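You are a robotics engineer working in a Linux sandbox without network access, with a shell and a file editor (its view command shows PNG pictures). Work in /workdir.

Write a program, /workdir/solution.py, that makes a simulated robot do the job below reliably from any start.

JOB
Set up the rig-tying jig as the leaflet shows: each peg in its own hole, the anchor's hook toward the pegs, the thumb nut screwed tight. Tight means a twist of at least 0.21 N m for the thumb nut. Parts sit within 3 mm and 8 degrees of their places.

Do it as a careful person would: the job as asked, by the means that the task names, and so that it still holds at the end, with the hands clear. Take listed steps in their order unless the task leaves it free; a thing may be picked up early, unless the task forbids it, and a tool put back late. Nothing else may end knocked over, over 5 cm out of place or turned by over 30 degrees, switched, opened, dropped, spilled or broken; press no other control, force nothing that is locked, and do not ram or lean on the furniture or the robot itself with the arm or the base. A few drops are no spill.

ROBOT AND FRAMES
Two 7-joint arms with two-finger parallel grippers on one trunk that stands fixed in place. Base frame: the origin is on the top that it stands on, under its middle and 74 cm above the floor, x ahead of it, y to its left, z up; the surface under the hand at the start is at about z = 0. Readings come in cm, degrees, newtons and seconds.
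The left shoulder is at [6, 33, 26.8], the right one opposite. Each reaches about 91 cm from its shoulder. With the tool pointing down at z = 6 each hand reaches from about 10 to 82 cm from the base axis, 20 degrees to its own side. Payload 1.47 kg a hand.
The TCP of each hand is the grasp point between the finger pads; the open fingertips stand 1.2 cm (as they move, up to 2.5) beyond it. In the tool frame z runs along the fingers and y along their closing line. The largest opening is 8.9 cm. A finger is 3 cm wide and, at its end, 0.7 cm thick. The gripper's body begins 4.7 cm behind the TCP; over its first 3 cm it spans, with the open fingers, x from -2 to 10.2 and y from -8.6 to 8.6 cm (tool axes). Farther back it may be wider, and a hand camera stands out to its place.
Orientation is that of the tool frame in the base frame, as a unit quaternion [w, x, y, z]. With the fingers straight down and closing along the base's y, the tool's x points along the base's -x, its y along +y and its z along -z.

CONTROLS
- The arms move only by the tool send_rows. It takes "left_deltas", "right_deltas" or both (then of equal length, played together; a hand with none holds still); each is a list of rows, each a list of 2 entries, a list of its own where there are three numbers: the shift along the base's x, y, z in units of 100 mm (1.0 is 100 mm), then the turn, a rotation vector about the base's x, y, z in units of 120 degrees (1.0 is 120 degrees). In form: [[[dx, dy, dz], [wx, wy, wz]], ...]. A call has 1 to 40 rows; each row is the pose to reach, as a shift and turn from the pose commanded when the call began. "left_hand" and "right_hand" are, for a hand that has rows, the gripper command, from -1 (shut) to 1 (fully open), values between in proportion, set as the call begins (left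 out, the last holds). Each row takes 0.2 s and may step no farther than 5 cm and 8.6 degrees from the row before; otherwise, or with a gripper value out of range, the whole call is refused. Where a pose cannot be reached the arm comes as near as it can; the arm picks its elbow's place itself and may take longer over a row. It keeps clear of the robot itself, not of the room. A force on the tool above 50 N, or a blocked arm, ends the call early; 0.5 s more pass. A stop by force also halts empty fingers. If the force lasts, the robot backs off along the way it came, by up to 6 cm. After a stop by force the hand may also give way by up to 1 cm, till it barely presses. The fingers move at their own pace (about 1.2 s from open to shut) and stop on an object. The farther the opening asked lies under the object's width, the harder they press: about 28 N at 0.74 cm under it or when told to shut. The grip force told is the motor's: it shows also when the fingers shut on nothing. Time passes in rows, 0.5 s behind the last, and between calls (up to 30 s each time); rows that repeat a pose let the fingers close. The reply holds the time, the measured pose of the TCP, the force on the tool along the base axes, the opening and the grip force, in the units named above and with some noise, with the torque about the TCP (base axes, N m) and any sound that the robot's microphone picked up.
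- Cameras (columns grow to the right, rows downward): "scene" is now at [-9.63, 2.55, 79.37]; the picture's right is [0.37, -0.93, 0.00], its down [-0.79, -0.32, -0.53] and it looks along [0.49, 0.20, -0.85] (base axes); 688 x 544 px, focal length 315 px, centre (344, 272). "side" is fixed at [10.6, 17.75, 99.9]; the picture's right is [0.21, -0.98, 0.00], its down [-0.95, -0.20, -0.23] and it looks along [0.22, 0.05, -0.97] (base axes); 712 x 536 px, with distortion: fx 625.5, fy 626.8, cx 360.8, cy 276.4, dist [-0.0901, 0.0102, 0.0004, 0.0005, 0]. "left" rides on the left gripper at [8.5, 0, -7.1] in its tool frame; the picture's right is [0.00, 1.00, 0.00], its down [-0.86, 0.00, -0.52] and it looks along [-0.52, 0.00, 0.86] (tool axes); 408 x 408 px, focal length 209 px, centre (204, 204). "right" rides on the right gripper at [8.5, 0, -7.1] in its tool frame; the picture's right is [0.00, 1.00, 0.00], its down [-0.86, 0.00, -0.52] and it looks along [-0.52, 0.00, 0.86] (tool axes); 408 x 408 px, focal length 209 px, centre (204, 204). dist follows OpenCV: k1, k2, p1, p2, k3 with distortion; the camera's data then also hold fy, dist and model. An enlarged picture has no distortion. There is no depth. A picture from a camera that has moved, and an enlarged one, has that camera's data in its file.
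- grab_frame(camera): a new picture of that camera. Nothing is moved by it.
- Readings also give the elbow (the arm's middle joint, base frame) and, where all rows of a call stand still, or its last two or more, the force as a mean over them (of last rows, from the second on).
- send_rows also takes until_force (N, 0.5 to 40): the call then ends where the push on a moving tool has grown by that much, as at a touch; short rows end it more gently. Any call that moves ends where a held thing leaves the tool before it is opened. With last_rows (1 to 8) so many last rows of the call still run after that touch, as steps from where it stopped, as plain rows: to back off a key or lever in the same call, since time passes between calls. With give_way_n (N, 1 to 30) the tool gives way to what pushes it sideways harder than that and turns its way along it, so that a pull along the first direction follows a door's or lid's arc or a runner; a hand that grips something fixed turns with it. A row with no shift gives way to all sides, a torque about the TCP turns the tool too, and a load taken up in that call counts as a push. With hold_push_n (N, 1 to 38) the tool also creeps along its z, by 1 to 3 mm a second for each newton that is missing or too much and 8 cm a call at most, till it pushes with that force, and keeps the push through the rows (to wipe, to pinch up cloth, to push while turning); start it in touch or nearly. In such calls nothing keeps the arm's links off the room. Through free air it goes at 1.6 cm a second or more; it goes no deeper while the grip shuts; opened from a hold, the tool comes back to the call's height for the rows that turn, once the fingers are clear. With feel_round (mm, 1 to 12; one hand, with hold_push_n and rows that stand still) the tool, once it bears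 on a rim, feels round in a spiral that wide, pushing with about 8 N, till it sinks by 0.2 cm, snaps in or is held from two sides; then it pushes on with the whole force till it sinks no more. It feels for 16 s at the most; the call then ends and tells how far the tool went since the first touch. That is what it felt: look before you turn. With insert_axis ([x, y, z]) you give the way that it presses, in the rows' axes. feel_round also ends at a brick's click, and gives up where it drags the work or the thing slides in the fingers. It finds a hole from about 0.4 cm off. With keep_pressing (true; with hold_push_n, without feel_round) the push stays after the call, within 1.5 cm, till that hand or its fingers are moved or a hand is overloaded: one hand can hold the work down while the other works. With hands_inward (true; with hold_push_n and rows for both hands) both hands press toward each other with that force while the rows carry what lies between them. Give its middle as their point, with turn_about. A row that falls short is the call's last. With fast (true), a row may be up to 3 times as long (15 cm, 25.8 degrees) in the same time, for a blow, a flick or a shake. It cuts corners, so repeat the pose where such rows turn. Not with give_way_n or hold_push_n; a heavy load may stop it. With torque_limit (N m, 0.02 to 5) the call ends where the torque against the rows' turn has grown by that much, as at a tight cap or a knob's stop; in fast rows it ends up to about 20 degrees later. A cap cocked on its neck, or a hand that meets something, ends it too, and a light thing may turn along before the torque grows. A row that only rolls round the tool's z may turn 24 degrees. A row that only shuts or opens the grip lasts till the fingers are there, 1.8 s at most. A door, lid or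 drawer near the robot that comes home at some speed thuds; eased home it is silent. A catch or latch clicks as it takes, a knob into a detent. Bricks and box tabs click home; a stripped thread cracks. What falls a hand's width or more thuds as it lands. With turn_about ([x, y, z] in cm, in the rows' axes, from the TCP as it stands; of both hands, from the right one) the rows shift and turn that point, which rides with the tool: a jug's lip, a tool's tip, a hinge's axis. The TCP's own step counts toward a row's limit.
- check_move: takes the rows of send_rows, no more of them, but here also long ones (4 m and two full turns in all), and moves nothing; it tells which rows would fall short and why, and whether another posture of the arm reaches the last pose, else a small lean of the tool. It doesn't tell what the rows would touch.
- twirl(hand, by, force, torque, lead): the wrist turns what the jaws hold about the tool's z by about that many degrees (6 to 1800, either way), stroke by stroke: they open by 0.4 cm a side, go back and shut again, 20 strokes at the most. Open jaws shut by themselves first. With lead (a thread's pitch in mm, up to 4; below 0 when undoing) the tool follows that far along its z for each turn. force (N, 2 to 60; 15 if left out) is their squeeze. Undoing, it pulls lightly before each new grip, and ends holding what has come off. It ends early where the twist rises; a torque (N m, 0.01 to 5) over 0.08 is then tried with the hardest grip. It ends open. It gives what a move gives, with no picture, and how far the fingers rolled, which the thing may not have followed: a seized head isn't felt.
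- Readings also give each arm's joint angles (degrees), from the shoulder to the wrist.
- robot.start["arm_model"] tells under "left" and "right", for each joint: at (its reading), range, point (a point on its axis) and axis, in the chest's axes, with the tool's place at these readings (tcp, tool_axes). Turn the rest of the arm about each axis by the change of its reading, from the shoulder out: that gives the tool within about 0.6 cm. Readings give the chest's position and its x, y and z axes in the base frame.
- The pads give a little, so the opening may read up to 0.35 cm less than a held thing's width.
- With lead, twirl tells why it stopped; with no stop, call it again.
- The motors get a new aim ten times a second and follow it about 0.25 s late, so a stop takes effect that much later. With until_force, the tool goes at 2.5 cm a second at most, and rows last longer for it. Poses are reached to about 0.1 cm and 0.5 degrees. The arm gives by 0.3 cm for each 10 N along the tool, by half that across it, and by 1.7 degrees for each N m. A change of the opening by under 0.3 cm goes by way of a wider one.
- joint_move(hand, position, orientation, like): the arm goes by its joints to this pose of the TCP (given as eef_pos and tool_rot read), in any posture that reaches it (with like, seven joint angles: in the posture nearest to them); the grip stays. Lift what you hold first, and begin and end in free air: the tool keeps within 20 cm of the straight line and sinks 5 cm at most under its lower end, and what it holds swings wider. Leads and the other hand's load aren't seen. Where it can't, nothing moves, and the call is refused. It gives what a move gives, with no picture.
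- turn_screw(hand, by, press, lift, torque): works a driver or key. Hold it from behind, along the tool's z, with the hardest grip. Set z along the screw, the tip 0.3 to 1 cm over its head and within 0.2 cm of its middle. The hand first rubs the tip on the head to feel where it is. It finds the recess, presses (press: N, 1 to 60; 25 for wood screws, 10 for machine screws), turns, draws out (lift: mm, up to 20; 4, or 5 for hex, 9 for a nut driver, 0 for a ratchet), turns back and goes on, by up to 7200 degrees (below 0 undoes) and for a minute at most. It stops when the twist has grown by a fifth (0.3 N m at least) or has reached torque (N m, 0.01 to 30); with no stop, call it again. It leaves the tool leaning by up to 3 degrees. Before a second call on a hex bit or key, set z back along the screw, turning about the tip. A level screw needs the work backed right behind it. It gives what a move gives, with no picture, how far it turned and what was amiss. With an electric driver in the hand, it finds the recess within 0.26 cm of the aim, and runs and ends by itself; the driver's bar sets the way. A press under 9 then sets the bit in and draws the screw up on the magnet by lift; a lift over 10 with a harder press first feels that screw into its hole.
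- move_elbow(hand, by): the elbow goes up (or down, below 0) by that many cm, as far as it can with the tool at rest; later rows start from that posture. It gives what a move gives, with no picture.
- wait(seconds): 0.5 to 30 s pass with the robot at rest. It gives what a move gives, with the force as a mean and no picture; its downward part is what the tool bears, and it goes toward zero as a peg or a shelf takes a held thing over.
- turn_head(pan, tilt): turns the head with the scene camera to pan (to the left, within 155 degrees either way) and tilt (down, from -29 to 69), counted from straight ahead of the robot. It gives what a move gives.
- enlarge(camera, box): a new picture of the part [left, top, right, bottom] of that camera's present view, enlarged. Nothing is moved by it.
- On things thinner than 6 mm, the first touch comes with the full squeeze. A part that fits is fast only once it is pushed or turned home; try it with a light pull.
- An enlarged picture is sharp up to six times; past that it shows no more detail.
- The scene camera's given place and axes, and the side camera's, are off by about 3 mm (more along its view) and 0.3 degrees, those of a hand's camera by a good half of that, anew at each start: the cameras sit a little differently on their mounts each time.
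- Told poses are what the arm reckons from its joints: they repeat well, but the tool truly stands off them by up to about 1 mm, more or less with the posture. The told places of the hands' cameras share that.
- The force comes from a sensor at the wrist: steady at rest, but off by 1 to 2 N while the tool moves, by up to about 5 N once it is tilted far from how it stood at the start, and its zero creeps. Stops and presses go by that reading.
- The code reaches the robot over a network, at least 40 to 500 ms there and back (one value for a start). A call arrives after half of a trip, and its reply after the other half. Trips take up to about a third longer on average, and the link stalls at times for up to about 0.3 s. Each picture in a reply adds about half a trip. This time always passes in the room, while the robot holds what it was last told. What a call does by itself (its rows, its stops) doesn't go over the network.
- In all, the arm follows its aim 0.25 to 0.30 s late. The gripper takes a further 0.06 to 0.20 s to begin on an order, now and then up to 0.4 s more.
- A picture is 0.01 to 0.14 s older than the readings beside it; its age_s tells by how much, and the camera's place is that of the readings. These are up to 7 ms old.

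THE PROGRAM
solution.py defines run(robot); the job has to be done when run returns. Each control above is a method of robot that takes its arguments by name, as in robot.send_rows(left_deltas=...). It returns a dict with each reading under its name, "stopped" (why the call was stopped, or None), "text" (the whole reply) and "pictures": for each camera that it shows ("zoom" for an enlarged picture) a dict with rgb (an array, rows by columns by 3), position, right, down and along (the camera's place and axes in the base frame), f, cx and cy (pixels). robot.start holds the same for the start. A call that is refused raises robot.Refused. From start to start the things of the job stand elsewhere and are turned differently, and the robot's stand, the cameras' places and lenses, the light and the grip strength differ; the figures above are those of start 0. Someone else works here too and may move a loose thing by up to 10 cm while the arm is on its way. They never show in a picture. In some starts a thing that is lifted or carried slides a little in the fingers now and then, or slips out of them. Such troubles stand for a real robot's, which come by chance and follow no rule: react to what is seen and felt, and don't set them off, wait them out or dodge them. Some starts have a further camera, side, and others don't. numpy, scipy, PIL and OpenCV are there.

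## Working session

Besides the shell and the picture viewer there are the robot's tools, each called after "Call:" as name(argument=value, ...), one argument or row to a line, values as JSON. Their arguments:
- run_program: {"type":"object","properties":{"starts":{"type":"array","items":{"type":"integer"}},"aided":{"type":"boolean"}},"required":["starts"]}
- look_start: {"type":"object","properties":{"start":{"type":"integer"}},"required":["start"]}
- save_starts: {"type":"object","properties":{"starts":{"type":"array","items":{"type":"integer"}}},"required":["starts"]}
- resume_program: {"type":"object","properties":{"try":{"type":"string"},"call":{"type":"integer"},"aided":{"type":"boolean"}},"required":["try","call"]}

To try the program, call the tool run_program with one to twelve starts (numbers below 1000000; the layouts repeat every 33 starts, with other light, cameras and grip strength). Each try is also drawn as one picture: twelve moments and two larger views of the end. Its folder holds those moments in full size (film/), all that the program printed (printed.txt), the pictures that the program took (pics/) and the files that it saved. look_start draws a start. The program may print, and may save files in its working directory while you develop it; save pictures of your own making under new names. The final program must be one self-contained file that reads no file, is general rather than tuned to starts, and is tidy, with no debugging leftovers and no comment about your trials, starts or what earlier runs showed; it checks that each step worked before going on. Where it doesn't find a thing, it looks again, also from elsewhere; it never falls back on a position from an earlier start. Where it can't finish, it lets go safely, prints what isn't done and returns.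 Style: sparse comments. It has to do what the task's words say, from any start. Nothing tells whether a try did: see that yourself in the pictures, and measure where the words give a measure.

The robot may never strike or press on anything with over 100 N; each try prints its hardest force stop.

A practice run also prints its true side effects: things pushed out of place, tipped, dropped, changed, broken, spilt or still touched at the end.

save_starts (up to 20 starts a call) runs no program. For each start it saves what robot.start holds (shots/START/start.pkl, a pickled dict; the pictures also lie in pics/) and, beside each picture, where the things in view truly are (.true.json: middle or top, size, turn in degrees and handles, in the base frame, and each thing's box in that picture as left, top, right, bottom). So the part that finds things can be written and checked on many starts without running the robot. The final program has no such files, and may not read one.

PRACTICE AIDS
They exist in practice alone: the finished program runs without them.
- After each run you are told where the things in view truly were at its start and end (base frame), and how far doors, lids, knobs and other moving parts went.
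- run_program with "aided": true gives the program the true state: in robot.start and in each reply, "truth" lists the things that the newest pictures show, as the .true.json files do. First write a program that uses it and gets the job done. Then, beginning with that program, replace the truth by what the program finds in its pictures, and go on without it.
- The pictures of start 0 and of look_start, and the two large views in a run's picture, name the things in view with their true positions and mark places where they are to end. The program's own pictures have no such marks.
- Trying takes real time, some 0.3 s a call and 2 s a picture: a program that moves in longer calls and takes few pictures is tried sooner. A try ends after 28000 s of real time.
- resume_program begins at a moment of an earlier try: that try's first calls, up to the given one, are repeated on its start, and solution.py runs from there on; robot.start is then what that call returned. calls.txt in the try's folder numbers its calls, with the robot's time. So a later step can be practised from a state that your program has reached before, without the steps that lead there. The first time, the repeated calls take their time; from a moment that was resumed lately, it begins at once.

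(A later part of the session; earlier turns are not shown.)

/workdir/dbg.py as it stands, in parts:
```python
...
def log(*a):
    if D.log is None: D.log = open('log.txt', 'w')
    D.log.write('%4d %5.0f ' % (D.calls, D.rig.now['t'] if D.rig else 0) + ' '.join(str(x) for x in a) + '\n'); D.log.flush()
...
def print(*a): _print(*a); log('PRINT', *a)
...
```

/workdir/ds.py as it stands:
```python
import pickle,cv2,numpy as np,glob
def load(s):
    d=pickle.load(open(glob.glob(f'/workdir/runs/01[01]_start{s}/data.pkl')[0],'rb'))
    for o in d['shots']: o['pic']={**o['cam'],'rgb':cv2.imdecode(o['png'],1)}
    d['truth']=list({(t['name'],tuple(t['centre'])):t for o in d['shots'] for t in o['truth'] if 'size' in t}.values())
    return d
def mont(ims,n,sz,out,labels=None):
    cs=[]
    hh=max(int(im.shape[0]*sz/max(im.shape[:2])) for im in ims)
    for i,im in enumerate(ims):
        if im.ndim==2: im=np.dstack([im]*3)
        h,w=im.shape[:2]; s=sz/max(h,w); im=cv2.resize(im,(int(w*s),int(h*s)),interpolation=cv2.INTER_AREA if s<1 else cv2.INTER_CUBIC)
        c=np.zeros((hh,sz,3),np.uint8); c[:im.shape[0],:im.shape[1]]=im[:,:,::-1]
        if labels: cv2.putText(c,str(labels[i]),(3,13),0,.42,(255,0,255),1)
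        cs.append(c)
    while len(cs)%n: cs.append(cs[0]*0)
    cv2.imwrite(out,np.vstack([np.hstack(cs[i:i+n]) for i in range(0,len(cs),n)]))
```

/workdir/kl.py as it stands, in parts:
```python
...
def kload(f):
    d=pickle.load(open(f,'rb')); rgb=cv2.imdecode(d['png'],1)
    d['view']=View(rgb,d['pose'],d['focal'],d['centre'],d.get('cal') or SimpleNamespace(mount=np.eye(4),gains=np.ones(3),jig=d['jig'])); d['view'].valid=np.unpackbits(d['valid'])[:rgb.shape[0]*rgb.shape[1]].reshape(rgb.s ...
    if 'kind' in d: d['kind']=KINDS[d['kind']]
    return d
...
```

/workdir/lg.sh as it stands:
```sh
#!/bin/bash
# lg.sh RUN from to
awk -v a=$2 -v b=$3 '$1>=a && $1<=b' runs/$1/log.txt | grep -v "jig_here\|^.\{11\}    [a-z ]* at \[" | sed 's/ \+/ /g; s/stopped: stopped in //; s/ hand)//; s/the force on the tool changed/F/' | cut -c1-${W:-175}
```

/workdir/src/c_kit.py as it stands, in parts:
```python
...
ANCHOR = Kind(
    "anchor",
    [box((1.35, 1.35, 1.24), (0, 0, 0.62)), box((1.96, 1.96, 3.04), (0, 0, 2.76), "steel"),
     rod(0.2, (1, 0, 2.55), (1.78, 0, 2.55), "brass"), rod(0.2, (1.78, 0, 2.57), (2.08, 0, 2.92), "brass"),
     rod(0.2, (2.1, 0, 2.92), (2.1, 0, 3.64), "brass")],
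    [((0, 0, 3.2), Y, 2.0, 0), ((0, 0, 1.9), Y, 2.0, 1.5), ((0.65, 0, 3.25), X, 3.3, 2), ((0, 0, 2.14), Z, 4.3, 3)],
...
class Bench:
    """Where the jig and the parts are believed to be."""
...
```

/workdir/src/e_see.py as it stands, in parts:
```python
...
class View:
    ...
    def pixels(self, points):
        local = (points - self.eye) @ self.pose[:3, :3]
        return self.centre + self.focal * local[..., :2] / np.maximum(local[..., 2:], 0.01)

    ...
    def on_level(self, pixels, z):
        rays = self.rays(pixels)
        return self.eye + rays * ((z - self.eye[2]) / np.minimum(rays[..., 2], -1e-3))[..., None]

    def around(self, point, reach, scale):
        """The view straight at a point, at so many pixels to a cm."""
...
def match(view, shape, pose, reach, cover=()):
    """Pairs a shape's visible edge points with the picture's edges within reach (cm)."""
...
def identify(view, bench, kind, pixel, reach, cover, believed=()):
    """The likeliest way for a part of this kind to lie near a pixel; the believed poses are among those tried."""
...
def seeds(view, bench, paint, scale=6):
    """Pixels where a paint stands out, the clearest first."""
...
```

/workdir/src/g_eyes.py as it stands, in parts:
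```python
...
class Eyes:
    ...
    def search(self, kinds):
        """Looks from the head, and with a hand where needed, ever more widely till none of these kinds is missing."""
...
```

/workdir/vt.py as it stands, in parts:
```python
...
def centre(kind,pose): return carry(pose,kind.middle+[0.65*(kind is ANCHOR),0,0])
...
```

Call:
run_program(
  starts=[66,72,78,102,106,109],
  aided=true,
)

```text
start 66: the program ran to its end; ended at 1125 s after 526 calls; force stops 0; side effects: none; picture: runs/024_start66/film.png
truly, at the start (base frame, cm): red peg middle [39.2, 32.4, 3.5], turned -93.0 degrees; blue peg middle [33.1, 59.3, 0.7], turned 13.0 degrees; yellow peg middle [45.5, 24.4, 3.5], turned -34.0 degrees; blue peg middle [47.0, 30.1, 3.5], turned 82.0 degrees; red peg middle [15.6, 50.0, 2.3], turned -99.0 degrees; hook anchor middle [20.3, 26.1, 3.4], turned 83.0 degrees; line guide middle [50.7, 23.6, 3.8], turned -15.0 degrees; felt pad middle [24.7, -0.5, 2.3], turned -90.0 degrees; leader spool middle [35.4, -2.2, 2.3], turned 28.0 degrees; brake disc middle [42.2, 16.0, 2.2], turned -90.0 degrees; thumb nut middle [49.5, 19.0, 2.0], turned 40.0 degrees; green peg middle [29.7, 52.0, 3.6], turned -90.0 degrees; jig base middle [30.2, 23.0, 4.2], turned -90.0 degrees; jig kit board middle [35.2, 23.0, 1.3], turned -90.0 degrees; jig leaflet middle [62.7, 23.0, 13.3], turned -90.0 degrees; yellow reel cloth middle [62.3, 53.5, 1.4], its own corners [[54.8, 62.9, 0.1], [53.9, 46.5, 0.1], [68.3, 45.3, 0.1], [69.6, 63.9, 0.1]], 37% lying open
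truly, at the end (base frame, cm): red peg middle [33.0, 35.0, 4.2], turned -95.0 degrees; blue peg middle [27.4, 20.6, 4.2], turned 78.0 degrees; yellow peg middle [33.0, 24.2, 4.2], turned -52.0 degrees; blue peg middle [27.4, 31.4, 4.2], turned -145.0 degrees; red peg middle [32.9, 17.0, 4.2], turned 96.0 degrees; hook anchor middle [30.2, 38.2, 4.1], turned -90.0 degrees; line guide middle [30.2, 13.4, 4.5], turned -90.0 degrees; felt pad middle [30.2, 8.4, 3.3], turned -3.0 degrees; leader spool middle [30.2, 8.5, 4.6], turned -22.0 degrees; brake disc middle [30.2, 8.4, 5.8], turned -53.0 degrees; thumb nut middle [30.2, 8.4, 6.7], turned 114.0 degrees; red boot sock middle [17.7, 74.4, 0.5], its own corners (two of the hem, then the upper outer ends) [[35.7, 70.1, 0.8], [18.3, 82.8, 0.3], [-1.7, 72.8, 0.3], [2.0, 66.5, 1.2]], the middle of its top edge [20.5, 73.3, 0.6], 100% lying open; red boot sock middle [17.7, 68.1, 0.3], its own corners (two of the hem, then the upper outer ends) [[35.8, 63.8, 0.6], [18.3, 76.5, 0.1], [-1.8, 66.6, 0.2], [2.0, 60.0, 0.6]], the middle of its top edge [20.5, 67.0, 0.2], 100% lying open; green peg middle [29.7, 52.0, 3.6], turned -90.0 degrees
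Trying again: dropped on purpose.
Trying again: dropped on purpose.
Trying again: dropped on purpose.
The jig is set up.

start 72: the program ran to its end; ended at 1073 s after 498 calls; force stops 0; side effects: none; picture: runs/024_start72/film.png
truly, at the start (base frame, cm): red peg middle [47.2, 10.3, 3.5], turned 56.0 degrees; blue peg middle [47.8, 29.8, 3.5], turned -47.0 degrees; yellow peg middle [39.2, 10.7, 3.5], turned 16.0 degrees; blue peg middle [20.8, 6.0, 3.5], turned 149.0 degrees; red peg middle [19.7, 1.1, 3.5], turned -57.0 degrees; hook anchor middle [47.2, 23.5, 3.4], turned 65.0 degrees; line guide middle [48.2, -17.1, 3.8], turned -128.0 degrees; felt pad middle [24.7, -20.5, 2.3], turned -90.0 degrees; leader spool middle [41.9, 5.4, 2.3], turned 89.0 degrees; brake disc middle [42.2, -4.0, 2.2], turned -90.0 degrees; thumb nut middle [49.4, -11.0, 2.0], turned -63.0 degrees; green peg middle [29.7, 32.0, 3.6], turned -90.0 degrees; yellow reel cloth middle [62.4, 33.4, 1.4], its own corners [[54.8, 42.9, 0.1], [53.9, 26.5, 0.1], [68.3, 25.3, 0.1], [69.6, 43.9, 0.1]], 37% lying open; jig leaflet middle [62.7, 3.0, 13.3], turned -90.0 degrees; jig kit board middle [35.2, 3.0, 1.3], turned -90.0 degrees; jig base middle [30.2, 3.0, 4.2], turned -90.0 degrees
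truly, at the end (base frame, cm): red peg middle [33.0, 15.0, 4.2], turned 101.0 degrees; blue peg middle [27.4, 11.3, 4.2], turned -93.0 degrees; yellow peg middle [33.0, 4.2, 4.2], turned 14.0 degrees; blue peg middle [27.4, 0.5, 4.2], turned 50.0 degrees; red peg middle [33.0, -3.1, 4.2], turned -74.0 degrees; hook anchor middle [30.2, 18.1, 4.1], turned -90.0 degrees; line guide middle [30.2, -6.6, 4.5], turned -90.0 degrees; felt pad middle [30.2, -11.6, 3.3], turned -90.0 degrees; leader spool middle [30.2, -11.7, 4.6], turned 57.0 degrees; brake disc middle [30.2, -11.6, 5.8], turned -104.0 degrees; thumb nut middle [30.2, -11.7, 6.7], turned 116.0 degrees; red boot sock middle [17.7, 54.4, 0.5], its own corners (two of the hem, then the upper outer ends) [[35.8, 50.0, 0.8], [18.4, 62.8, 0.3], [-1.6, 52.8, 0.3], [2.0, 46.5, 1.2]], the middle of its top edge [20.5, 53.3, 0.6], 100% lying open; red boot sock middle [17.7, 48.1, 0.3], its own corners (two of the hem, then the upper outer ends) [[35.8, 43.7, 0.6], [18.3, 56.5, 0.1], [-1.7, 46.6, 0.2], [2.0, 40.0, 0.6]], the middle of its top edge [20.5, 46.9, 0.2], 100% lying open
Trying again: dropped on purpose.
Trying again: dropped on purpose.
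Trying again: dropped on purpose.
The jig is set up.

start 78: the program ran to its end; ended at 1808 s after 1006 calls; force stops 0; side effects: none; picture: runs/024_start78/film.png
truly, at the start (base frame, cm): red peg middle [43.3, 28.1, 3.5], turned 98.0 degrees; blue peg middle [44.8, 4.8, 3.5], turned -67.0 degrees; yellow peg middle [39.5, 6.4, 3.5], turned 162.0 degrees; blue peg middle [40.3, 26.5, 3.5], turned -71.0 degrees; red peg middle [17.0, -4.4, 2.3], turned -113.0 degrees; hook anchor middle [22.0, 40.4, 1.0], turned 176.0 degrees; line guide middle [20.1, 25.7, 3.8], turned 128.0 degrees; felt pad middle [24.7, -20.5, 2.3], turned -90.0 degrees; leader spool middle [42.6, -24.2, 2.3], turned 135.0 degrees; brake disc middle [42.2, -4.0, 2.2], turned -90.0 degrees; thumb nut middle [47.8, 19.7, 2.0], turned -121.0 degrees; green peg middle [29.7, 32.0, 3.6], turned -90.0 degrees; jig leaflet middle [62.7, 3.0, 13.3], turned -90.0 degrees; jig base middle [30.2, 3.0, 4.2], turned -90.0 degrees; jig kit board middle [35.2, 3.0, 1.3], turned -90.0 degrees; yellow reel cloth middle [62.4, 33.5, 1.4], its own corners [[54.8, 42.9, 0.1], [53.9, 26.5, 0.1], [68.3, 25.3, 0.1], [69.6, 43.9, 0.1]], 37% lying open
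truly, at the end (base frame, cm): red peg middle [33.0, 15.1, 4.2], turned 38.0 degrees; blue peg middle [27.4, 11.4, 4.2], turned -66.0 degrees; yellow peg middle [33.0, 4.3, 4.2], turned 159.0 degrees; blue peg middle [27.5, 0.7, 4.2], turned -88.0 degrees; red peg middle [33.1, -2.9, 4.2], turned -49.0 degrees; hook anchor middle [30.2, 18.2, 4.1], turned -90.0 degrees; line guide middle [30.3, -6.5, 4.5], turned 90.0 degrees; felt pad middle [30.2, -11.6, 3.4], turned -58.0 degrees; leader spool middle [30.2, -11.5, 4.6], turned 13.0 degrees; brake disc middle [34.3, 6.1, 3.3], turned 83.0 degrees; thumb nut middle [47.8, 19.7, 2.0], turned -121.0 degrees; red boot sock middle [17.7, 54.4, 0.5], its own corners (two of the hem, then the upper outer ends) [[35.7, 50.1, 0.8], [18.3, 62.8, 0.3], [-1.6, 52.8, 0.3], [2.0, 46.5, 1.2]], the middle of its top edge [20.5, 53.3, 0.6], 100% lying open; red boot sock middle [17.7, 48.1, 0.3], its own corners (two of the hem, then the upper outer ends) [[35.8, 43.8, 0.6], [18.3, 56.5, 0.1], [-1.8, 46.6, 0.2], [2.0, 40.0, 0.6]], the middle of its top edge [20.5, 47.0, 0.2], 100% lying open
Trying again: the spool slipped out of the fingers.
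Trying again: dropped on purpose.
Trying again: dropped on purpose.
Trying again: a part slipped out of the fingers.
Trying again: a part slipped out of the fingers.
Trying again: a part slipped out of the fingers.
Trying again: a part slipped out of the fingers.
Trying again: the brake disc is not where it was.
Trying again: the brake disc is not where it was.
Trying again: the brake disc was not found.
Trying again: a part slipped out of the fingers.
Trying again: a part slipped out of the fingers.
Trying again: a part slipped out of the fingers.
Trying again: a part slipped out of the fingers.
Stopped because the brake disc could not be fitted. Not done: brake disc, thumb nut.

start 102: the program ran to its end; ended at 910 s after 460 calls; force stops 0; side effects: none; picture: runs/024_start102/film.png
truly, at the start (base frame, cm): red peg middle [17.2, 20.4, 2.3], turned 105.0 degrees; blue peg middle [42.6, 17.3, 3.5], turned -173.0 degrees; yellow peg middle [20.7, 28.8, 3.5], turned -36.0 degrees; blue peg middle [38.7, 15.7, 3.5], turned 24.0 degrees; red peg middle [48.0, 29.9, 3.5], turned -19.0 degrees; hook anchor middle [49.7, 3.2, 3.4], turned -98.0 degrees; line guide middle [14.4, 13.9, 2.6], turned 150.0 degrees; felt pad middle [24.7, -10.5, 2.3], turned -90.0 degrees; leader spool middle [38.5, -20.6, 2.3], turned -75.0 degrees; brake disc middle [42.2, 6.0, 2.2], turned -90.0 degrees; thumb nut middle [39.4, -4.5, 2.0], turned -61.0 degrees; green peg middle [29.7, 42.0, 3.6], turned -90.0 degrees; green bait towel middle [51.9, 63.0, 1.6], its own corners [[40.9, 54.5, 1.2], [62.0, 55.3, 0.3], [59.9, 73.2, 0.6], [43.4, 69.9, 3.9]], 37% lying open; jig base middle [30.2, 13.0, 4.2], turned -90.0 degrees; yellow reel cloth middle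 [62.3, 43.5, 1.4], its own corners [[54.8, 52.9, 0.1], [53.9, 36.5, 0.1], [68.3, 35.3, 0.1], [69.6, 53.9, 0.1]], 37% lying open; jig kit board middle [35.2, 13.0, 1.3], turned -90.0 degrees
truly, at the end (base frame, cm): red peg middle [33.0, 7.0, 4.2], turned 128.0 degrees; blue peg middle [27.4, 10.6, 4.2], turned -164.0 degrees; yellow peg middle [33.0, 14.2, 4.2], turned -58.0 degrees; blue peg middle [27.4, 21.4, 4.2], turned 38.0 degrees; red peg middle [33.0, 25.0, 4.2], turned -112.0 degrees; hook anchor middle [30.2, 28.1, 4.1], turned -90.0 degrees; line guide middle [30.1, 3.4, 4.5], turned 90.0 degrees; felt pad middle [30.2, -1.7, 3.3], turned 106.0 degrees; leader spool middle [30.2, -1.7, 4.6], turned -27.0 degrees; brake disc middle [30.1, -1.6, 5.8], turned -97.0 degrees; thumb nut middle [30.2, -1.6, 6.7], turned -38.0 degrees; red boot sock middle [17.7, 64.4, 0.5], its own corners (two of the hem, then the upper outer ends) [[35.7, 60.1, 0.8], [18.3, 72.8, 0.3], [-1.6, 62.8, 0.3], [2.0, 56.5, 1.2]], the middle of its top edge [20.5, 63.3, 0.6], 100% lying open; red boot sock middle [17.7, 58.1, 0.3], its own corners (two of the hem, then the upper outer ends) [[35.8, 53.8, 0.6], [18.3, 66.5, 0.1], [-1.8, 56.6, 0.2], [2.0, 50.0, 0.6]], the middle of its top edge [20.5, 57.0, 0.2], 100% lying open
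Trying again: dropped on purpose.
Trying again: dropped on purpose.
Trying again: dropped on purpose.
The jig is set up.

start 106: the program ran to its end; ended at 1660 s after 644 calls; force stops 0; side effects: none; picture: runs/024_start106/film.png
truly, at the start (base frame, cm): red peg middle [14.2, 12.3, 2.3], turned 92.0 degrees; blue peg middle [43.6, 46.5, 3.5], turned -98.0 degrees; yellow peg middle [19.3, 34.4, 3.5], turned 99.0 degrees; blue peg middle [21.4, 28.6, 3.5], turned 42.0 degrees; red peg middle [20.1, 12.3, 3.5], turned 64.0 degrees; hook anchor middle [15.7, 45.9, 2.2], turned 170.0 degrees; line guide middle [48.1, 28.7, 3.8], turned -156.0 degrees; felt pad middle [24.7, -10.5, 2.3], turned -90.0 degrees; leader spool middle [15.8, -9.4, 1.1], turned -166.0 degrees; brake disc middle [42.2, 6.0, 2.2], turned -90.0 degrees; thumb nut middle [31.9, -19.4, 2.0], turned 37.0 degrees; green peg middle [29.7, 42.0, 3.6], turned -90.0 degrees; jig base middle [30.2, 13.0, 4.2], turned -90.0 degrees; jig kit board middle [35.2, 13.0, 1.3], turned -90.0 degrees; jig leaflet middle [62.7, 13.0, 13.3], turned -90.0 degrees; green bait towel middle [51.9, 63.0, 1.6], its own corners [[40.9, 54.5, 1.2], [62.0, 55.3, 0.3], [59.9, 73.2, 0.6], [43.4, 69.9, 3.9]], 37% lying open
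truly, at the end (base frame, cm): red peg middle [14.2, 12.3, 2.3], turned 92.0 degrees; blue peg middle [43.6, 46.5, 3.5], turned -98.0 degrees; yellow peg middle [19.3, 34.4, 3.5], turned 99.0 degrees; blue peg middle [21.4, 28.6, 3.5], turned 42.0 degrees; red peg middle [20.1, 12.3, 3.5], turned 64.0 degrees; hook anchor middle [30.2, 28.2, 4.1], turned -90.0 degrees; line guide middle [38.8, 11.6, 2.0], turned 22.0 degrees; felt pad middle [24.7, -10.5, 2.3], turned -90.0 degrees; leader spool middle [15.8, -9.4, 1.1], turned -166.0 degrees; brake disc middle [44.3, -2.0, 1.3], turned -109.0 degrees; thumb nut middle [31.9, -19.4, 2.0], turned 37.0 degrees; red boot sock middle [17.7, 64.4, 0.5], its own corners (two of the hem, then the upper outer ends) [[35.7, 60.1, 0.8], [18.3, 72.8, 0.3], [-1.6, 62.8, 0.3], [2.0, 56.5, 1.2]], the middle of its top edge [20.5, 63.3, 0.6], 100% lying open; red boot sock middle [17.7, 58.1, 0.3], its own corners (two of the hem, then the upper outer ends) [[35.8, 53.8, 0.6], [18.3, 66.5, 0.1], [-1.8, 56.6, 0.2], [2.0, 50.0, 0.6]], the middle of its top edge [20.5, 57.0, 0.2], 100% lying open
Trying again: dropped on purpose.
Trying again: the guide is not where it was.
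Trying again: the guide is not where it was.
Trying again: the guide is not where it was.
Trying again: the guide is not where it was.
Trying again: the guide is not where it was.
Trying again: the guide is not where it was.
Trying again: the guide was not found.
Trying again: the left arm could not be parked.
Trying again: the left arm was held up (stopped (left hand): the arm was blocked (arm near the robot's body); the commanded pose is now the measured one).
Stopped because the guide could not be fitted. Not done: guide, red peg, blue peg, yellow peg, blue peg, red peg, felt pad, spool, brake disc, thumb nut.

start 109: the program ran to its end; ended at 2464 s after 1014 calls; force stops 0; side effects: none; picture: runs/024_start109/film.png
truly, at the start (base frame, cm): red peg middle [14.4, 20.5, 2.3], turned 54.0 degrees; blue peg middle [17.1, 18.3, 0.7], turned 62.0 degrees; yellow peg middle [41.6, 28.3, 3.5], turned -109.0 degrees; blue peg middle [39.6, 16.4, 3.5], turned 24.0 degrees; red peg middle [21.9, 7.7, 3.5], turned 73.0 degrees; hook anchor middle [49.1, 2.6, 3.4], turned -6.0 degrees; line guide middle [39.0, -20.9, 3.8], turned 143.0 degrees; felt pad middle [24.7, -20.5, 2.3], turned -90.0 degrees; leader spool middle [15.5, -19.5, 1.1], turned 82.0 degrees; brake disc middle [42.2, -4.0, 2.2], turned -90.0 degrees; thumb nut middle [44.3, -9.4, 2.0], turned -56.0 degrees; green peg middle [29.7, 32.0, 3.6], turned -90.0 degrees; jig kit board middle [35.2, 3.0, 1.3], turned -90.0 degrees; jig base middle [30.2, 3.0, 4.2], turned -90.0 degrees; jig leaflet middle [62.7, 3.0, 13.3], turned -90.0 degrees; yellow reel cloth middle [62.4, 33.5, 1.4], its own corners [[54.8, 42.9, 0.1], [53.9, 26.5, 0.1], [68.3, 25.3, 0.1], [69.6, 43.9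, 0.1]], 37% lying open
truly, at the end (base frame, cm): red peg middle [33.0, -3.0, 4.2], turned 93.0 degrees; blue peg middle [27.4, 0.7, 4.2], turned -164.0 degrees; yellow peg middle [33.0, 4.2, 4.2], turned -128.0 degrees; blue peg middle [27.4, 11.4, 4.2], turned 37.0 degrees; red peg middle [33.1, 15.1, 4.2], turned 86.0 degrees; hook anchor middle [30.2, 18.2, 4.1], turned -91.0 degrees; line guide middle [30.2, -6.6, 4.5], turned 90.0 degrees; felt pad middle [30.2, -11.6, 3.3], turned 137.0 degrees; leader spool middle [30.1, -11.6, 4.6], turned -142.0 degrees; brake disc middle [30.2, -11.6, 5.8], turned -134.0 degrees; thumb nut middle [30.1, -11.6, 6.7], turned -57.0 degrees; red boot sock middle [17.7, 54.4, 0.5], its own corners (two of the hem, then the upper outer ends) [[35.7, 50.1, 0.8], [18.3, 62.8, 0.3], [-1.6, 52.8, 0.3], [2.0, 46.5, 1.2]], the middle of its top edge [20.5, 53.3, 0.6], 100% lying open; red boot sock middle [17.7, 48.1, 0.3], its own corners (two of the hem, then the upper outer ends) [[35.8, 43.8, 0.6], [18.3, 56.5, 0.1], [-1.8, 46.6, 0.2], [2.0, 40.0, 0.6]], the middle of its top edge [20.5, 47.0, 0.2], 100% lying open
Trying again: the anchor is not where it was.
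Trying again: the left arm was held up (stopped (right hand): the arm was blocked; the commanded pose is now the measured one).
Trying again: the anchor is not where it was.
Trying again: the anchor is not where it was.
Trying again: the anchor is not where it was.
Trying again: the anchor is not where it was.
Trying again: the anchor is not where it was.
Trying again: a part slipped out of the fingers.
Trying again: dropped on purpose.
Trying again: dropped on purpose.
Trying again: dropped on purpose.
Trying again: the thumb nut slipped out of the fingers.
Trying again: the thumb nut slipped out of the fingers.
Trying again: a part slipped out of the fingers.
The jig is set up.
```

```bash
cd /workdir && W=200 ./lg.sh 024_start109 0 230
```

```text
 27 51 cal left [ 0.03 0.18 -0.19] [1.01 1. 1. ] jig [30.15 2.94 -0. ] -89.95
 42 84 cal right [-0.03 -0.28 -0.04] [1. 1.01 1.03] jig [30.29 2.87 0. ] -90.11
 46 93 FILL anchor 0
 52 93 spot 15.9s #1 eye [-9.48 -0.2 79.33] missing ['anchor']
 56 121 spot 5.2s #2 eye [25.61 12.33 25.39] missing ['anchor']
 60 135 spot 7.9s #3 eye [25.57 2.27 25.43] missing ['anchor']
 68 159 spot 4.0s #4 eye [22.27 54.08 25.96] missing []
 77 182 spot 4.0s #5 eye [ 27.72 -46.46 25.4 ] missing []
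 77 182 plan 1s anchor None
 77 182 plan 3s anchor stopover left cost 25.9 tilt 57 w 4.3/5.9 aside -1.00 gc 5.5 gap 5.3 tcp [-7.27 43.52 3.43]
 87 209 refresh anchor at [-8.61 44.06 1.46] tilt 79 yaw 154 ERR [-57.71 41.46 -1.94] (tilt 0 yaw -6.0) sc 1.2 e 0.26 p 0.69 #6
 88 209 spot 3.5s #7 eye [-9.73 46.36 24.37] missing []
 88 209 PRINT Trying again: the anchor is not where it was.
 88 209 FILL anchor 1
 88 209 plan 1s anchor None
 88 209 plan 2s anchor stopover None
 88 209 plan 2s anchor stopover SLACK None
 92 229 TROUBLE in joint_move joint_move was refused (it found no way there; nothing moved)
 92 229 from [ 60. 9. 143. 74. -15. 160. 10.] [-12. 33. 55.] to [ 7. -4. 108. 96. -10. 142. 8.] [-1. 11. 41.] gaps [ 2.4 3.5 4.4 5.2 -3.2] open 2.96
 94 234 joint_move {} stopped: stopped (right: the arm was blocked; the commanded pos pos [ 0.81 15.7 59.27] F [-0.7 0.2 0. ] []
 94 234 PRINT Trying again: the left arm was held up (stopped (right: the arm was blocked; the commanded pose is now the measured one).
 94 234 FILL anchor 2
 94 234 plan 1s anchor None
 94 234 plan 2s anchor stopover None
 94 234 plan 2s anchor stopover SLACK None
 99 251 refresh anchor at [ 2.84 36.3 1.45] tilt 48 yaw -32 ERR [-46.26 33.7 -1.95] (tilt 0 yaw -6.0) sc 0.4 e 0.35 p 0.33 #8
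 100 251 spot 5.2s #9 eye [-12.87 45.12 18.34] missing ['anchor']
 100 251 PRINT Trying again: the anchor is not where it was.
 100 251 FILL anchor 3
 109 266 spot 16.2s #10 eye [-9.48 -0.2 79.33] missing ['anchor']
 113 294 spot 5.6s #11 eye [25.65 12.28 25.46] missing ['anchor']
 117 308 spot 7.2s #12 eye [25.62 2.27 25.4 ] missing ['anchor']
 125 331 spot 3.4s #13 eye [22.28 54.07 25.97] missing ['anchor']
 134 352 spot 3.2s #14 eye [ 27.73 -46.48 25.43] missing ['anchor']
 143 364 spot 7.7s #15 eye [-9.48 -0.2 79.33] missing ['anchor']
 148 364 spot 6.1s #16 eye [-9.48 -0.2 79.33] missing []
 148 364 plan 2s anchor left cost 11.0 tilt 51 w 3.3/4.9 aside -0.70 gc 3.7 gap 7.3 tcp [-8.59 40.18 3.1 ]
 151 388 refresh anchor at [-8.05 38.93 1.24] tilt 69 yaw 76 ERR [-57.15 36.33 -2.16] (tilt 0 yaw -6.0) sc 1.2 e 0.41 p 0.32 #17
 152 388 spot 3.2s #18 eye [-9.49 40.47 25.03] missing ['anchor']
 152 388 PRINT Trying again: the anchor is not where it was.
 152 388 FILL anchor 4
 160 396 spot 15.2s #19 eye [-9.48 -0.2 79.33] missing ['anchor']
 164 424 spot 5.3s #20 eye [25.58 12.38 25.45] missing ['anchor']
 168 437 spot 7.3s #21 eye [25.55 2.24 25.44] missing ['anchor']
 176 461 spot 3.2s #22 eye [22.31 54.1 25.92] missing ['anchor']
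 185 482 spot 3.1s #23 eye [ 27.79 -46.47 25.41] missing ['anchor']
 194 493 spot 6.8s #24 eye [-9.48 -0.2 79.33] missing ['anchor']
 199 493 spot 5.6s #25 eye [-9.48 -0.2 79.33] missing ['anchor']
 202 493 spot 4.6s #26 eye [-9.48 -0.2 79.33] missing []
 202 493 plan 4s anchor right cost 11.6 tilt 32 w 2.0/3.6 aside -0.35 gc 0.1 gap 2.4 tcp [ -7.93 -29.12 4.03]
 207 527 refresh anchor at [ -9.17 -28.71 1.15] tilt 58 yaw -80 ERR [-58.27 -31.31 -2.25] (tilt 0 yaw -6.0) sc 1.4 e 0.31 p 0.53 #27
 208 527 spot 1.1s #28 eye [ -8.82 -25.44 24.53] missing ['anchor']
 208 527 PRINT Trying again: the anchor is not where it was.
 208 527 FILL anchor 5
 217 536 spot 16.5s #29 eye [-9.48 -0.2 79.33] missing ['anchor']
 221 564 spot 5.1s #30 eye [25.63 12.32 25.42] missing ['anchor']
 225 577 spot 8.9s #31 eye [25.54 2.24 25.47] missing ['anchor']
```

```bash
cd /workdir && sed -n 84,100p runs/024_start109/calls.txt | cut -c1-420; cat kl.py; cat sm.py; cat t_id1.py
```

```text
84 204.8 s joint_move
85 207.5 s joint_move
86 209.1 s send_rows
87 209.3 s enlarge
88 210.1 s enlarge
89 222.4 s send_rows
90 225.4 s joint_move
91 229.2 s joint_move
92 230.9 s send_rows
93 233.8 s joint_move
94 244.2 s joint_move
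95 246.9 s joint_move
96 249.5 s joint_move
97 251.3 s send_rows
98 251.6 s enlarge
99 252.3 s enlarge
100 259.6 s send_rows
import pickle
exec(open('/workdir/vt.py').read())
KINDS={k.name:k for k in NAMES.values()}
def kload(f):
    d=pickle.load(open(f,'rb')); rgb=cv2.imdecode(d['png'],1)
    d['view']=View(rgb,d['pose'],d['focal'],d['centre'],d.get('cal') or SimpleNamespace(mount=np.eye(4),gains=np.ones(3),jig=d['jig'])); d['view'].valid=np.unpackbits(d['valid'])[:rgb.shape[0]*rgb.shape[1]].reshape(rgb.shape[:2]); d['n']=int(f.split('/')[-1][1:4])
    if 'kind' in d: d['kind']=KINDS[d['kind']]
    return d
def truth_of(d,kind,pose):
    c=[t for t in d['truth'] if NAMES.get(t['name']) is kind and 'size' in t]
    return min(c,key=lambda t:np.linalg.norm(centre(kind,pose)-t['centre'])) if c else None
import sys,glob,cv2,ds
run=glob.glob(f'/workdir/runs/{sys.argv[1]}*')[0]; ims=[];L=[]
for a in sys.argv[2:]:
    lo,_,hi=a.partition('-')
    for n in range(int(lo),int(hi or lo)+1):
        for f in glob.glob(f'{run}/s{n:03d}_*.jpg'): ims.append(cv2.imread(f)[...,::-1]); L.append(f.split('/')[-1][1:-4])
ds.mont(ims,min(6,len(ims)),240,'v/a.png',L)
import sys,os
exec(open('/workdir/kl.py').read())
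_j=judge
def judge(near,kind,pose,cover=()):
    r=_j(near,kind,pose,cover); t=truth_of(d,kind,pose)
    if r.score>float(os.environ.get("MIN",6.6)): print('    tilt %.0f yaw %.0f sc %.1f e %.2f p %.2f'%(angle_between(pose[:3,2],Z),heading(pose[:3,2]),r.score,r.edges,r.paint),centre(kind,pose)-t['centre'])
    return r
for f in sys.argv[1:]:
    d=kload('/workdir/runs/'+f+'_ref.pkl'); b=Bench(); b.jig=d['jig']; k=d['kind']
    r=identify(d['view'],b,k,d['pixel'],1.5,d['cover']); t=truth_of(d,k,r.pose)
    print(f,k.name,'tilt %.0f yaw %.0f'%(angle_between(r.pose[:3,2],Z),heading(r.pose[:3,2])),'sc %.1f e %.2f p %.2f'%(r.score,r.edges,r.paint),'ERR',centre(k,r.pose)-t['centre'],t['tilt'],t['yaw'],d['view'].eye)
```

```bash
cd /workdir && cat vt.py | head -40; cat > /tmp/v1.py <<'EOF'
import sys
exec(open('/workdir/kl.py').read())
d=kload('/workdir/runs/024_start109/k001_spot.pkl'); v=d['view']
print(v.rgb.shape, v.calibration.gains)
t=[t for t in d['truth'] if t['name']=='hook anchor'][0]; p=np.array(t['centre'])
n=v.around(p,12,30); cv2.imwrite('/workdir/v/a.png',n.rgb[...,::-1])
b=Bench(); b.jig=d['jig']
for paint in ('steel','brass'):
    s=seeds(v,b,paint); g=v.on_level(s,3.0); dist=np.linalg.norm(g-p,axis=1)
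    print(paint,len(s),dist.argmin(),dist.min(), dist[:20].round())
r=identify(v,b,ANCHOR,v.pixels(p),2.2,())
print(r.score,r.edges,r.paint,centre(ANCHOR,r.pose)-p)
EOF
python /tmp/v1.py
```

```text
import os; os.environ['OPENBLAS_NUM_THREADS']='1'
import time,glob
exec(''.join(open(f).read() for f in sorted(glob.glob('/workdir/src/*.py'))))
import ds
np.set_printoptions(precision=2,suppress=True,linewidth=170)
NAMES={'hook anchor':ANCHOR,'line guide':GUIDE,'felt pad':FELT,'brake disc':DISC,'leader spool':SPOOL,'thumb nut':NUT,'red peg':PEGS['red'],'blue peg':PEGS['blue'],'yellow peg':PEGS['yellow']}
def centre(kind,pose): return carry(pose,kind.middle+[0.65*(kind is ANCHOR),0,0])
def draw(view,shape,pose,cover=(),point=None,reach=None,px=240):
    if reach is None: reach=shape.radius+.8; point=carry(pose,shape.middle)
    v=view.around(point,reach,px/2/reach); im=(255*(v.rgb/255.)**.75).astype('u1')
    _,p,n,l=shape.outline(pose,v,cover)
    for q in p[l>0.02]: cv2.circle(im,(int(q[0]*8),int(q[1]*8)),5,(0,255,255),-1,cv2.LINE_AA,3)
    return im
def mosaic(d):
    T=[o['pic'] for o in d['shots'] if o['tag']=='tile']; base=View.of([o['pic'] for o in d['shots'] if o['tag']=='scene'][-1]); z=5
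    big=View(np.zeros((544*z,688*z,3),'u1'),base.pose,base.focal*z,(base.centre+.5)*z-.5,np.zeros((544*z,688*z),'u1'))
    for p in T:
        v=View.of(p); W=big.lens@big.pose[:3,:3].T@v.pose[:3,:3]@inverse(v.lens)
        m=cv2.warpPerspective(v.valid,W,tuple(big.size),flags=0); big.rgb[m>0]=cv2.warpPerspective(v.rgb,W,tuple(big.size),borderMode=1)[m>0]; big.valid|=m
    x,y,w,h=cv2.boundingRect(big.valid)
    return View(big.rgb[y:y+h,x:x+w].copy(),big.pose,big.focal,big.centre-[x,y],big.valid[y:y+h,x:x+w].copy())
def fingers(tool,w):
    tip=finger_tip(w); return moved([box((3.4,1.6,6),(0,s*(w/2+.75),tip-2.95)) for s in(1,-1)],tool)
def cal(d):
    C=[o for o in d['shots'] if o['tag']=='cal']
    return calibrate([View.of(o['pic']) for o in C],[fingers(o['tool'],8.9) for o in C],d['jig'],[.2]*3+[.2]*3,[1,1,.02,.1,.1,2])
(795, 2030, 3) [1.   1.03 1.08]
steel 26 1 10.055566781615413 [63. 10. 64. 26. 47. 41. 41. 64. 47. 62. 50. 51. 29. 62. 48. 26. 46. 56. 52. 53.]
brass 11 9 10.048938613778724 [31. 36. 13. 27. 32. 31. 27. 38. 35. 10. 17.]
5.504883389438872 0.4544199169068881 0.6718471601616018 [ 1.72  0.15 -0.82]
```

View /workdir/v/a.png

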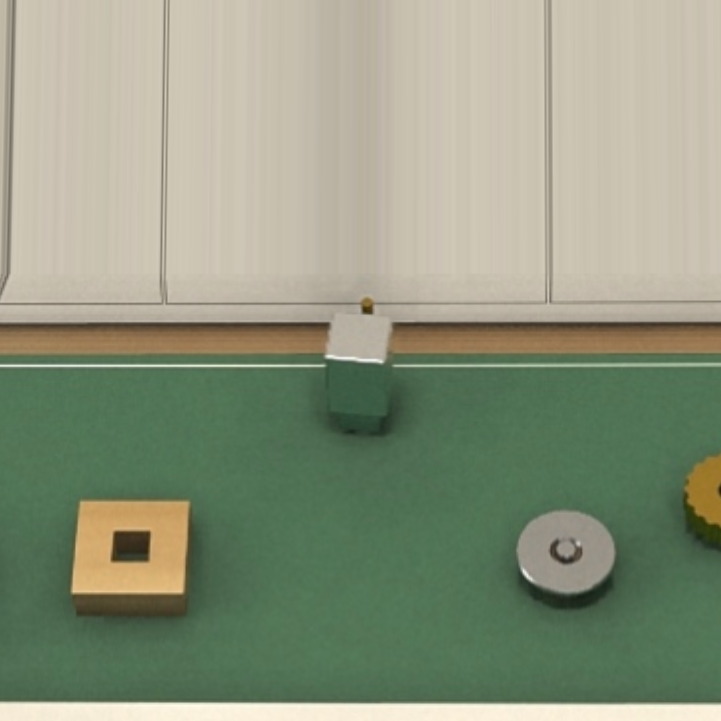

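```bash
cd /workdir && cat > t_ph.py <<'EOF'
import re,glob,sys,numpy as np
rows=[]
for f in sorted(sum([glob.glob(f'runs/{p}*/log.txt') for p in sys.argv[1:]],[])):
    eye=None
    for l in open(f):
        m=re.search(r'spot .* eye \[(.*?)\]',l)
        if m: eye=np.array(m[1].split(),float)
        m=re.match(r'.{11}    ([a-z ]+) at \[(.*?)\] tilt (\d+).*?(?:ERR \[(.*?)\].*)? sc (\S+) e (\S+) p (\S+)',l)
        if m:
            at=np.array(m[2].split(),float); e=np.linalg.norm(np.array(m[4].split(),float)) if m[4] else 99
            rows.append((m[1],at,e,float(m[5]),float(m[6]),float(m[7]),eye[2]>60,f[5:-8],l[:4]))
for k in sorted({r[0] for r in rows}):
    T=[r for r in rows if r[0]==k and r[2]<2.5]; P=[r for r in rows if r[0]==k and r[2]>=2.5]
    print(k,'true',len(T),'scores',np.percentile([r[3] for r in T],[0,10,50]).round(1),'edges',np.percentile([r[4] for r in T],[0,10,50]).round(2))
    for r in P: print('     PH',r[1].round(),'err %.0f'%r[2],r[3:])
EOF
python t_ph.py 022 023 024
```

```text
anchor true 33 scores [ 5.8  8.5 11. ] edges [0.52 0.58 0.66]
     PH [ 27. -11.   5.] err 18 (4.2, 0.52, 0.69, np.False_, '023_start50', '  83')
     PH [32. 10.  4.] err 9 (3.3, 0.63, 0.62, np.False_, '023_start50', ' 110')
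     PH [-6. 43.  1.] err 69 (3.6, 0.5, 0.71, np.False_, '024_start109', '  68')
     PH [ 1. 36.  1.] err 59 (3.8, 0.51, 0.62, np.False_, '024_start109', '  88')
     PH [-8. 38.  1.] err 67 (3.4, 0.73, 0.9, np.True_, '024_start109', ' 148')
     PH [ -8. -28.   2.] err 65 (4.1, 0.55, 0.81, np.True_, '024_start109', ' 202')
     PH [-8. 31.  1.] err 64 (5.1, 0.77, 0.87, np.True_, '024_start109', ' 259')
     PH [ 54. -16.   1.] err 19 (5.9, 0.57, 0.47, np.True_, '024_start109', ' 316')
blue peg true 88 scores [ 4.9  8.2 11. ] edges [0.6  0.64 0.76]
brake disc true 84 scores [ 6.   8.8 13.4] edges [0.63 0.72 0.83]
     PH [ 19. -24.   1.] err 34 (5.5, 0.89, 0.88, np.False_, '023_start78', ' 589')
     PH [55. 16.  1.] err 23 (3.1, 0.61, 0.61, np.False_, '023_start78', ' 658')
     PH [55. 16.  0.] err 23 (3.3, 0.59, 0.6, np.False_, '023_start78', ' 920')
     PH [55. 16.  0.] err 23 (3.1, 0.57, 0.6, np.False_, '023_start78', '1086')
     PH [ 19. -24.   1.] err 34 (4.2, 0.75, 0.88, np.False_, '023_start78', '1161')
     PH [49. 35.  1.] err 33 (4.0, 0.56, 0.62, np.False_, '024_start78', ' 648')
felt pad true 54 scores [14.2 17.2 17.4] edges [0.71 0.8  0.81]
guide true 40 scores [12.2 13.6 16.6] edges [0.71 0.73 0.76]
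     PH [ -8. -26.   1.] err 59 (4.3, 0.56, 0.8, np.True_, '024_start106', ' 216')
     PH [ -8. -34.   1.] err 64 (3.8, 0.51, 0.85, np.True_, '024_start106', ' 266')
     PH [  6. -52.   1.] err 71 (4.1, 0.52, 0.71, np.False_, '024_start106', ' 342')
     PH [53. -4.  1.] err 21 (5.1, 0.75, 0.84, np.False_, '024_start106', ' 451')
red peg true 64 scores [4.8 7.6 9.6] edges [0.53 0.7  0.76]
spool true 61 scores [39.1 51.1 52.6] edges [0.75 0.84 0.86]
thumb nut true 112 scores [ 5.3 10.5 11.2] edges [0.59 0.74 0.8 ]
yellow peg true 47 scores [ 8.   9.7 11.6] edges [0.56 0.69 0.82]
```

```bash
cd /workdir && W=210 ./lg.sh 024_start106 130 700 | grep -v "spot " | head -90
```

```text
 130 294 in_hand brake disc moved [-0.01 -0.02 -0.02] [ 0. 0.1 -0. ] at [44.23 -1.87 10.88] tilt 0 yaw 160 ERR [-0.07 0.13 -0.02] (tilt 0 yaw -109.0) sc 10.1 e 0.85 p 0.55 #19
 133 303 send_rows {'until_force': 3} row 11 (right: the force on the tool change pos [44.22 -1.84 3.76] F [-0.6 0.1 0.8] []
 135 306 FILL guide 2
 135 306 plan 0s guide None
 135 306 plan 2s guide stopover None
 135 306 plan 2s guide stopover SLACK None
 135 306 DRAG 2s ('left', array([1.99, 3.47, 0. ]), array([38.16, 4.1 , 4.64]), np.float64(45.0))
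 149 351 refresh guide at [37.8 11.28 2.46] tilt 75 yaw -178 ERR [-0.6 1.48 0.46] (tilt 90 yaw -2.0) sc 0.8 e 0.43 p 0.26 #20
 150 351 PRINT Trying again: the guide is not where it was.
 150 351 FILL guide 3
 150 351 plan 0s guide None
 150 351 plan 2s guide stopover None
 150 351 plan 2s guide stopover SLACK None
 154 367 refresh guide at [38.41 9.77 1.98] tilt 90 yaw -1 ERR [ 0.01 -0.03 -0.02] (tilt 90 yaw -2.0) sc 13.0 e 0.74 p 0.57 #22
 154 367 plan 0s guide None
 154 367 plan 2s guide stopover None
 154 367 plan 2s guide stopover SLACK None
 154 367 DRAG 2s ('right', array([1. , 1.73, 0. ]), array([38.22, 5.93, 4.63]), np.float64(44.99999999999998))
 168 409 refresh guide at [38.41 11.16 1.98] tilt 90 yaw 2 ERR [-0.09 0.06 -0.02] (tilt 90 yaw 1.0) sc 11.0 e 0.79 p 0.33 #23
 169 409 PRINT Trying again: the guide is not where it was.
 169 409 FILL guide 4
 216 502 plan 0s guide None
 216 502 plan 6s guide stopover right cost 17.1 tilt 41 w 1.6/3.2 aside 1.00 gc 1.3 gap 1.2 tcp [ -7.65 -27.24 3.13]
 220 531 refresh guide at [ -7.69 -27.09 2.53] tilt 0 yaw 86 ERR [-46.19 -38.19 0.53] (tilt 90 yaw 1.0) sc 1.2 e 0.45 p 0.22 #34
 221 531 PRINT Trying again: the guide is not where it was.
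 221 531 FILL guide 5
 266 620 plan 0s guide None
 266 620 plan 6s guide stopover right cost 14.3 tilt 45 w 1.6/3.2 aside 1.00 gc 1.3 gap 2.6 tcp [ -7.56 -32.76 2.93]
 272 655 refresh guide at [ -7.68 -32.13 0.78] tilt 90 yaw -170 ERR [-46.18 -43.23 -1.22] (tilt 90 yaw 1.0) sc 0.4 e 0.36 p 0.33 #45
 273 655 PRINT Trying again: the guide is not where it was.
 273 655 FILL guide 6
 342 842 plan 0s guide None
 342 842 plan 6s guide stopover right cost 16.8 tilt 5 w 1.6/3.2 aside 1.00 gc 1.3 gap 5.1 tcp [ 5.48 -51.29 3.3 ]
 349 863 refresh guide at [ 7.07 -51.28 1.18] tilt 81 yaw 83 ERR [-31.43 -62.38 -0.82] (tilt 90 yaw 1.0) sc 1.9 e 0.36 p 0.49 #62
 350 863 PRINT Trying again: the guide is not where it was.
 350 863 FILL guide 7
 451 1140 plan 0s guide None
 451 1140 plan 2s guide stopover None
 451 1140 plan 2s guide stopover SLACK None
 455 1152 refresh guide at [54.49 -5.7 2.58] tilt 13 yaw -179 ERR [ 15.99 -16.8 0.58] (tilt 90 yaw 1.0) sc 4.8 e 0.69 p 0.31 #86
 456 1152 PRINT Trying again: the guide is not where it was.
 456 1152 FILL guide 8
 605 1554 PRINT Trying again: the guide was not found.
 605 1554 FILL guide 9
 607 1557 TROUBLE in joint_move joint_move was refused (it found no way there; nothing moved)
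 607 1557 from [152. 34. -46. 87. 5. 75. 108.] [-13. -20. 20.] to [155. 7. -23. 65. -21. 65. 93.] [-31. -15. 62.] gaps [4.5 6.1 5.4 4.6 4.4] open 2.95
 608 1557 TROUBLE in joint_move joint_move was refused (it found no way there; nothing moved)
 608 1557 from [152. 34. -46. 87. 5. 75. 108.] [-13. -20. 20.] to [153. 21. -34. 76. -8. 70. 101.] [-26. -21. 38.] gaps [4.5 5.9 6.1 5.8 5.4] open 2.95
 609 1557 TROUBLE in joint_move joint_move was refused (it found no way there; nothing moved)
 609 1557 from [152. 34. -46. 87. 5. 75. 108.] [-13. -20. 20.] to [153. 27. -40. 82. -1. 72. 104.] [-20. -21. 28.] gaps [4.5 5.2 5.9 6.3 6.1] open 2.95
 609 1557 PRINT Trying again: the left arm could not be parked.
 609 1557 FILL guide 10
 611 1568 joint_move {} stopped: stopped (left: the arm was blocked (arm near the robot pos [-22.44 -10.86 85.61] F [6.1 1.9 2.5] []
 611 1568 PRINT Trying again: the left arm was held up (stopped (left: the arm was blocked (arm near the robot's body); the commanded pose is now the measured one).
 611 1568 FILL guide 11
 621 1577 plan 0s guide None
 621 1577 plan 3s guide stopover None
 621 1577 plan 3s guide stopover SLACK None
 626 1607 refresh guide at [38.46 11.06 1.98] tilt 90 yaw 1 ERR [-0.04 -0.04 -0.02] (tilt 90 yaw 1.0) sc 14.4 e 0.75 p 0.70 #119
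 626 1607 plan 0s guide None
 626 1607 plan 3s guide stopover None
 626 1607 plan 3s guide stopover SLACK None
 626 1607 DRAG 2s ('left', array([1.41, 1.42, 0. ]), array([37.93, 7.34, 4.63]), np.float64(44.999999999999986))
 641 1651 refresh guide at [38.88 11.66 1.98] tilt 90 yaw 22 ERR [ 0.08 0.06 -0.02] (tilt 90 yaw 22.0) sc 14.7 e 0.86 p 0.51 #120
 641 1651 PRINT Stopped because the guide could not be fitted. Not done: guide, red peg, blue peg, yellow peg, blue peg, red peg, felt pad, spool, brake disc, thumb nut.
 644 1660 END
```

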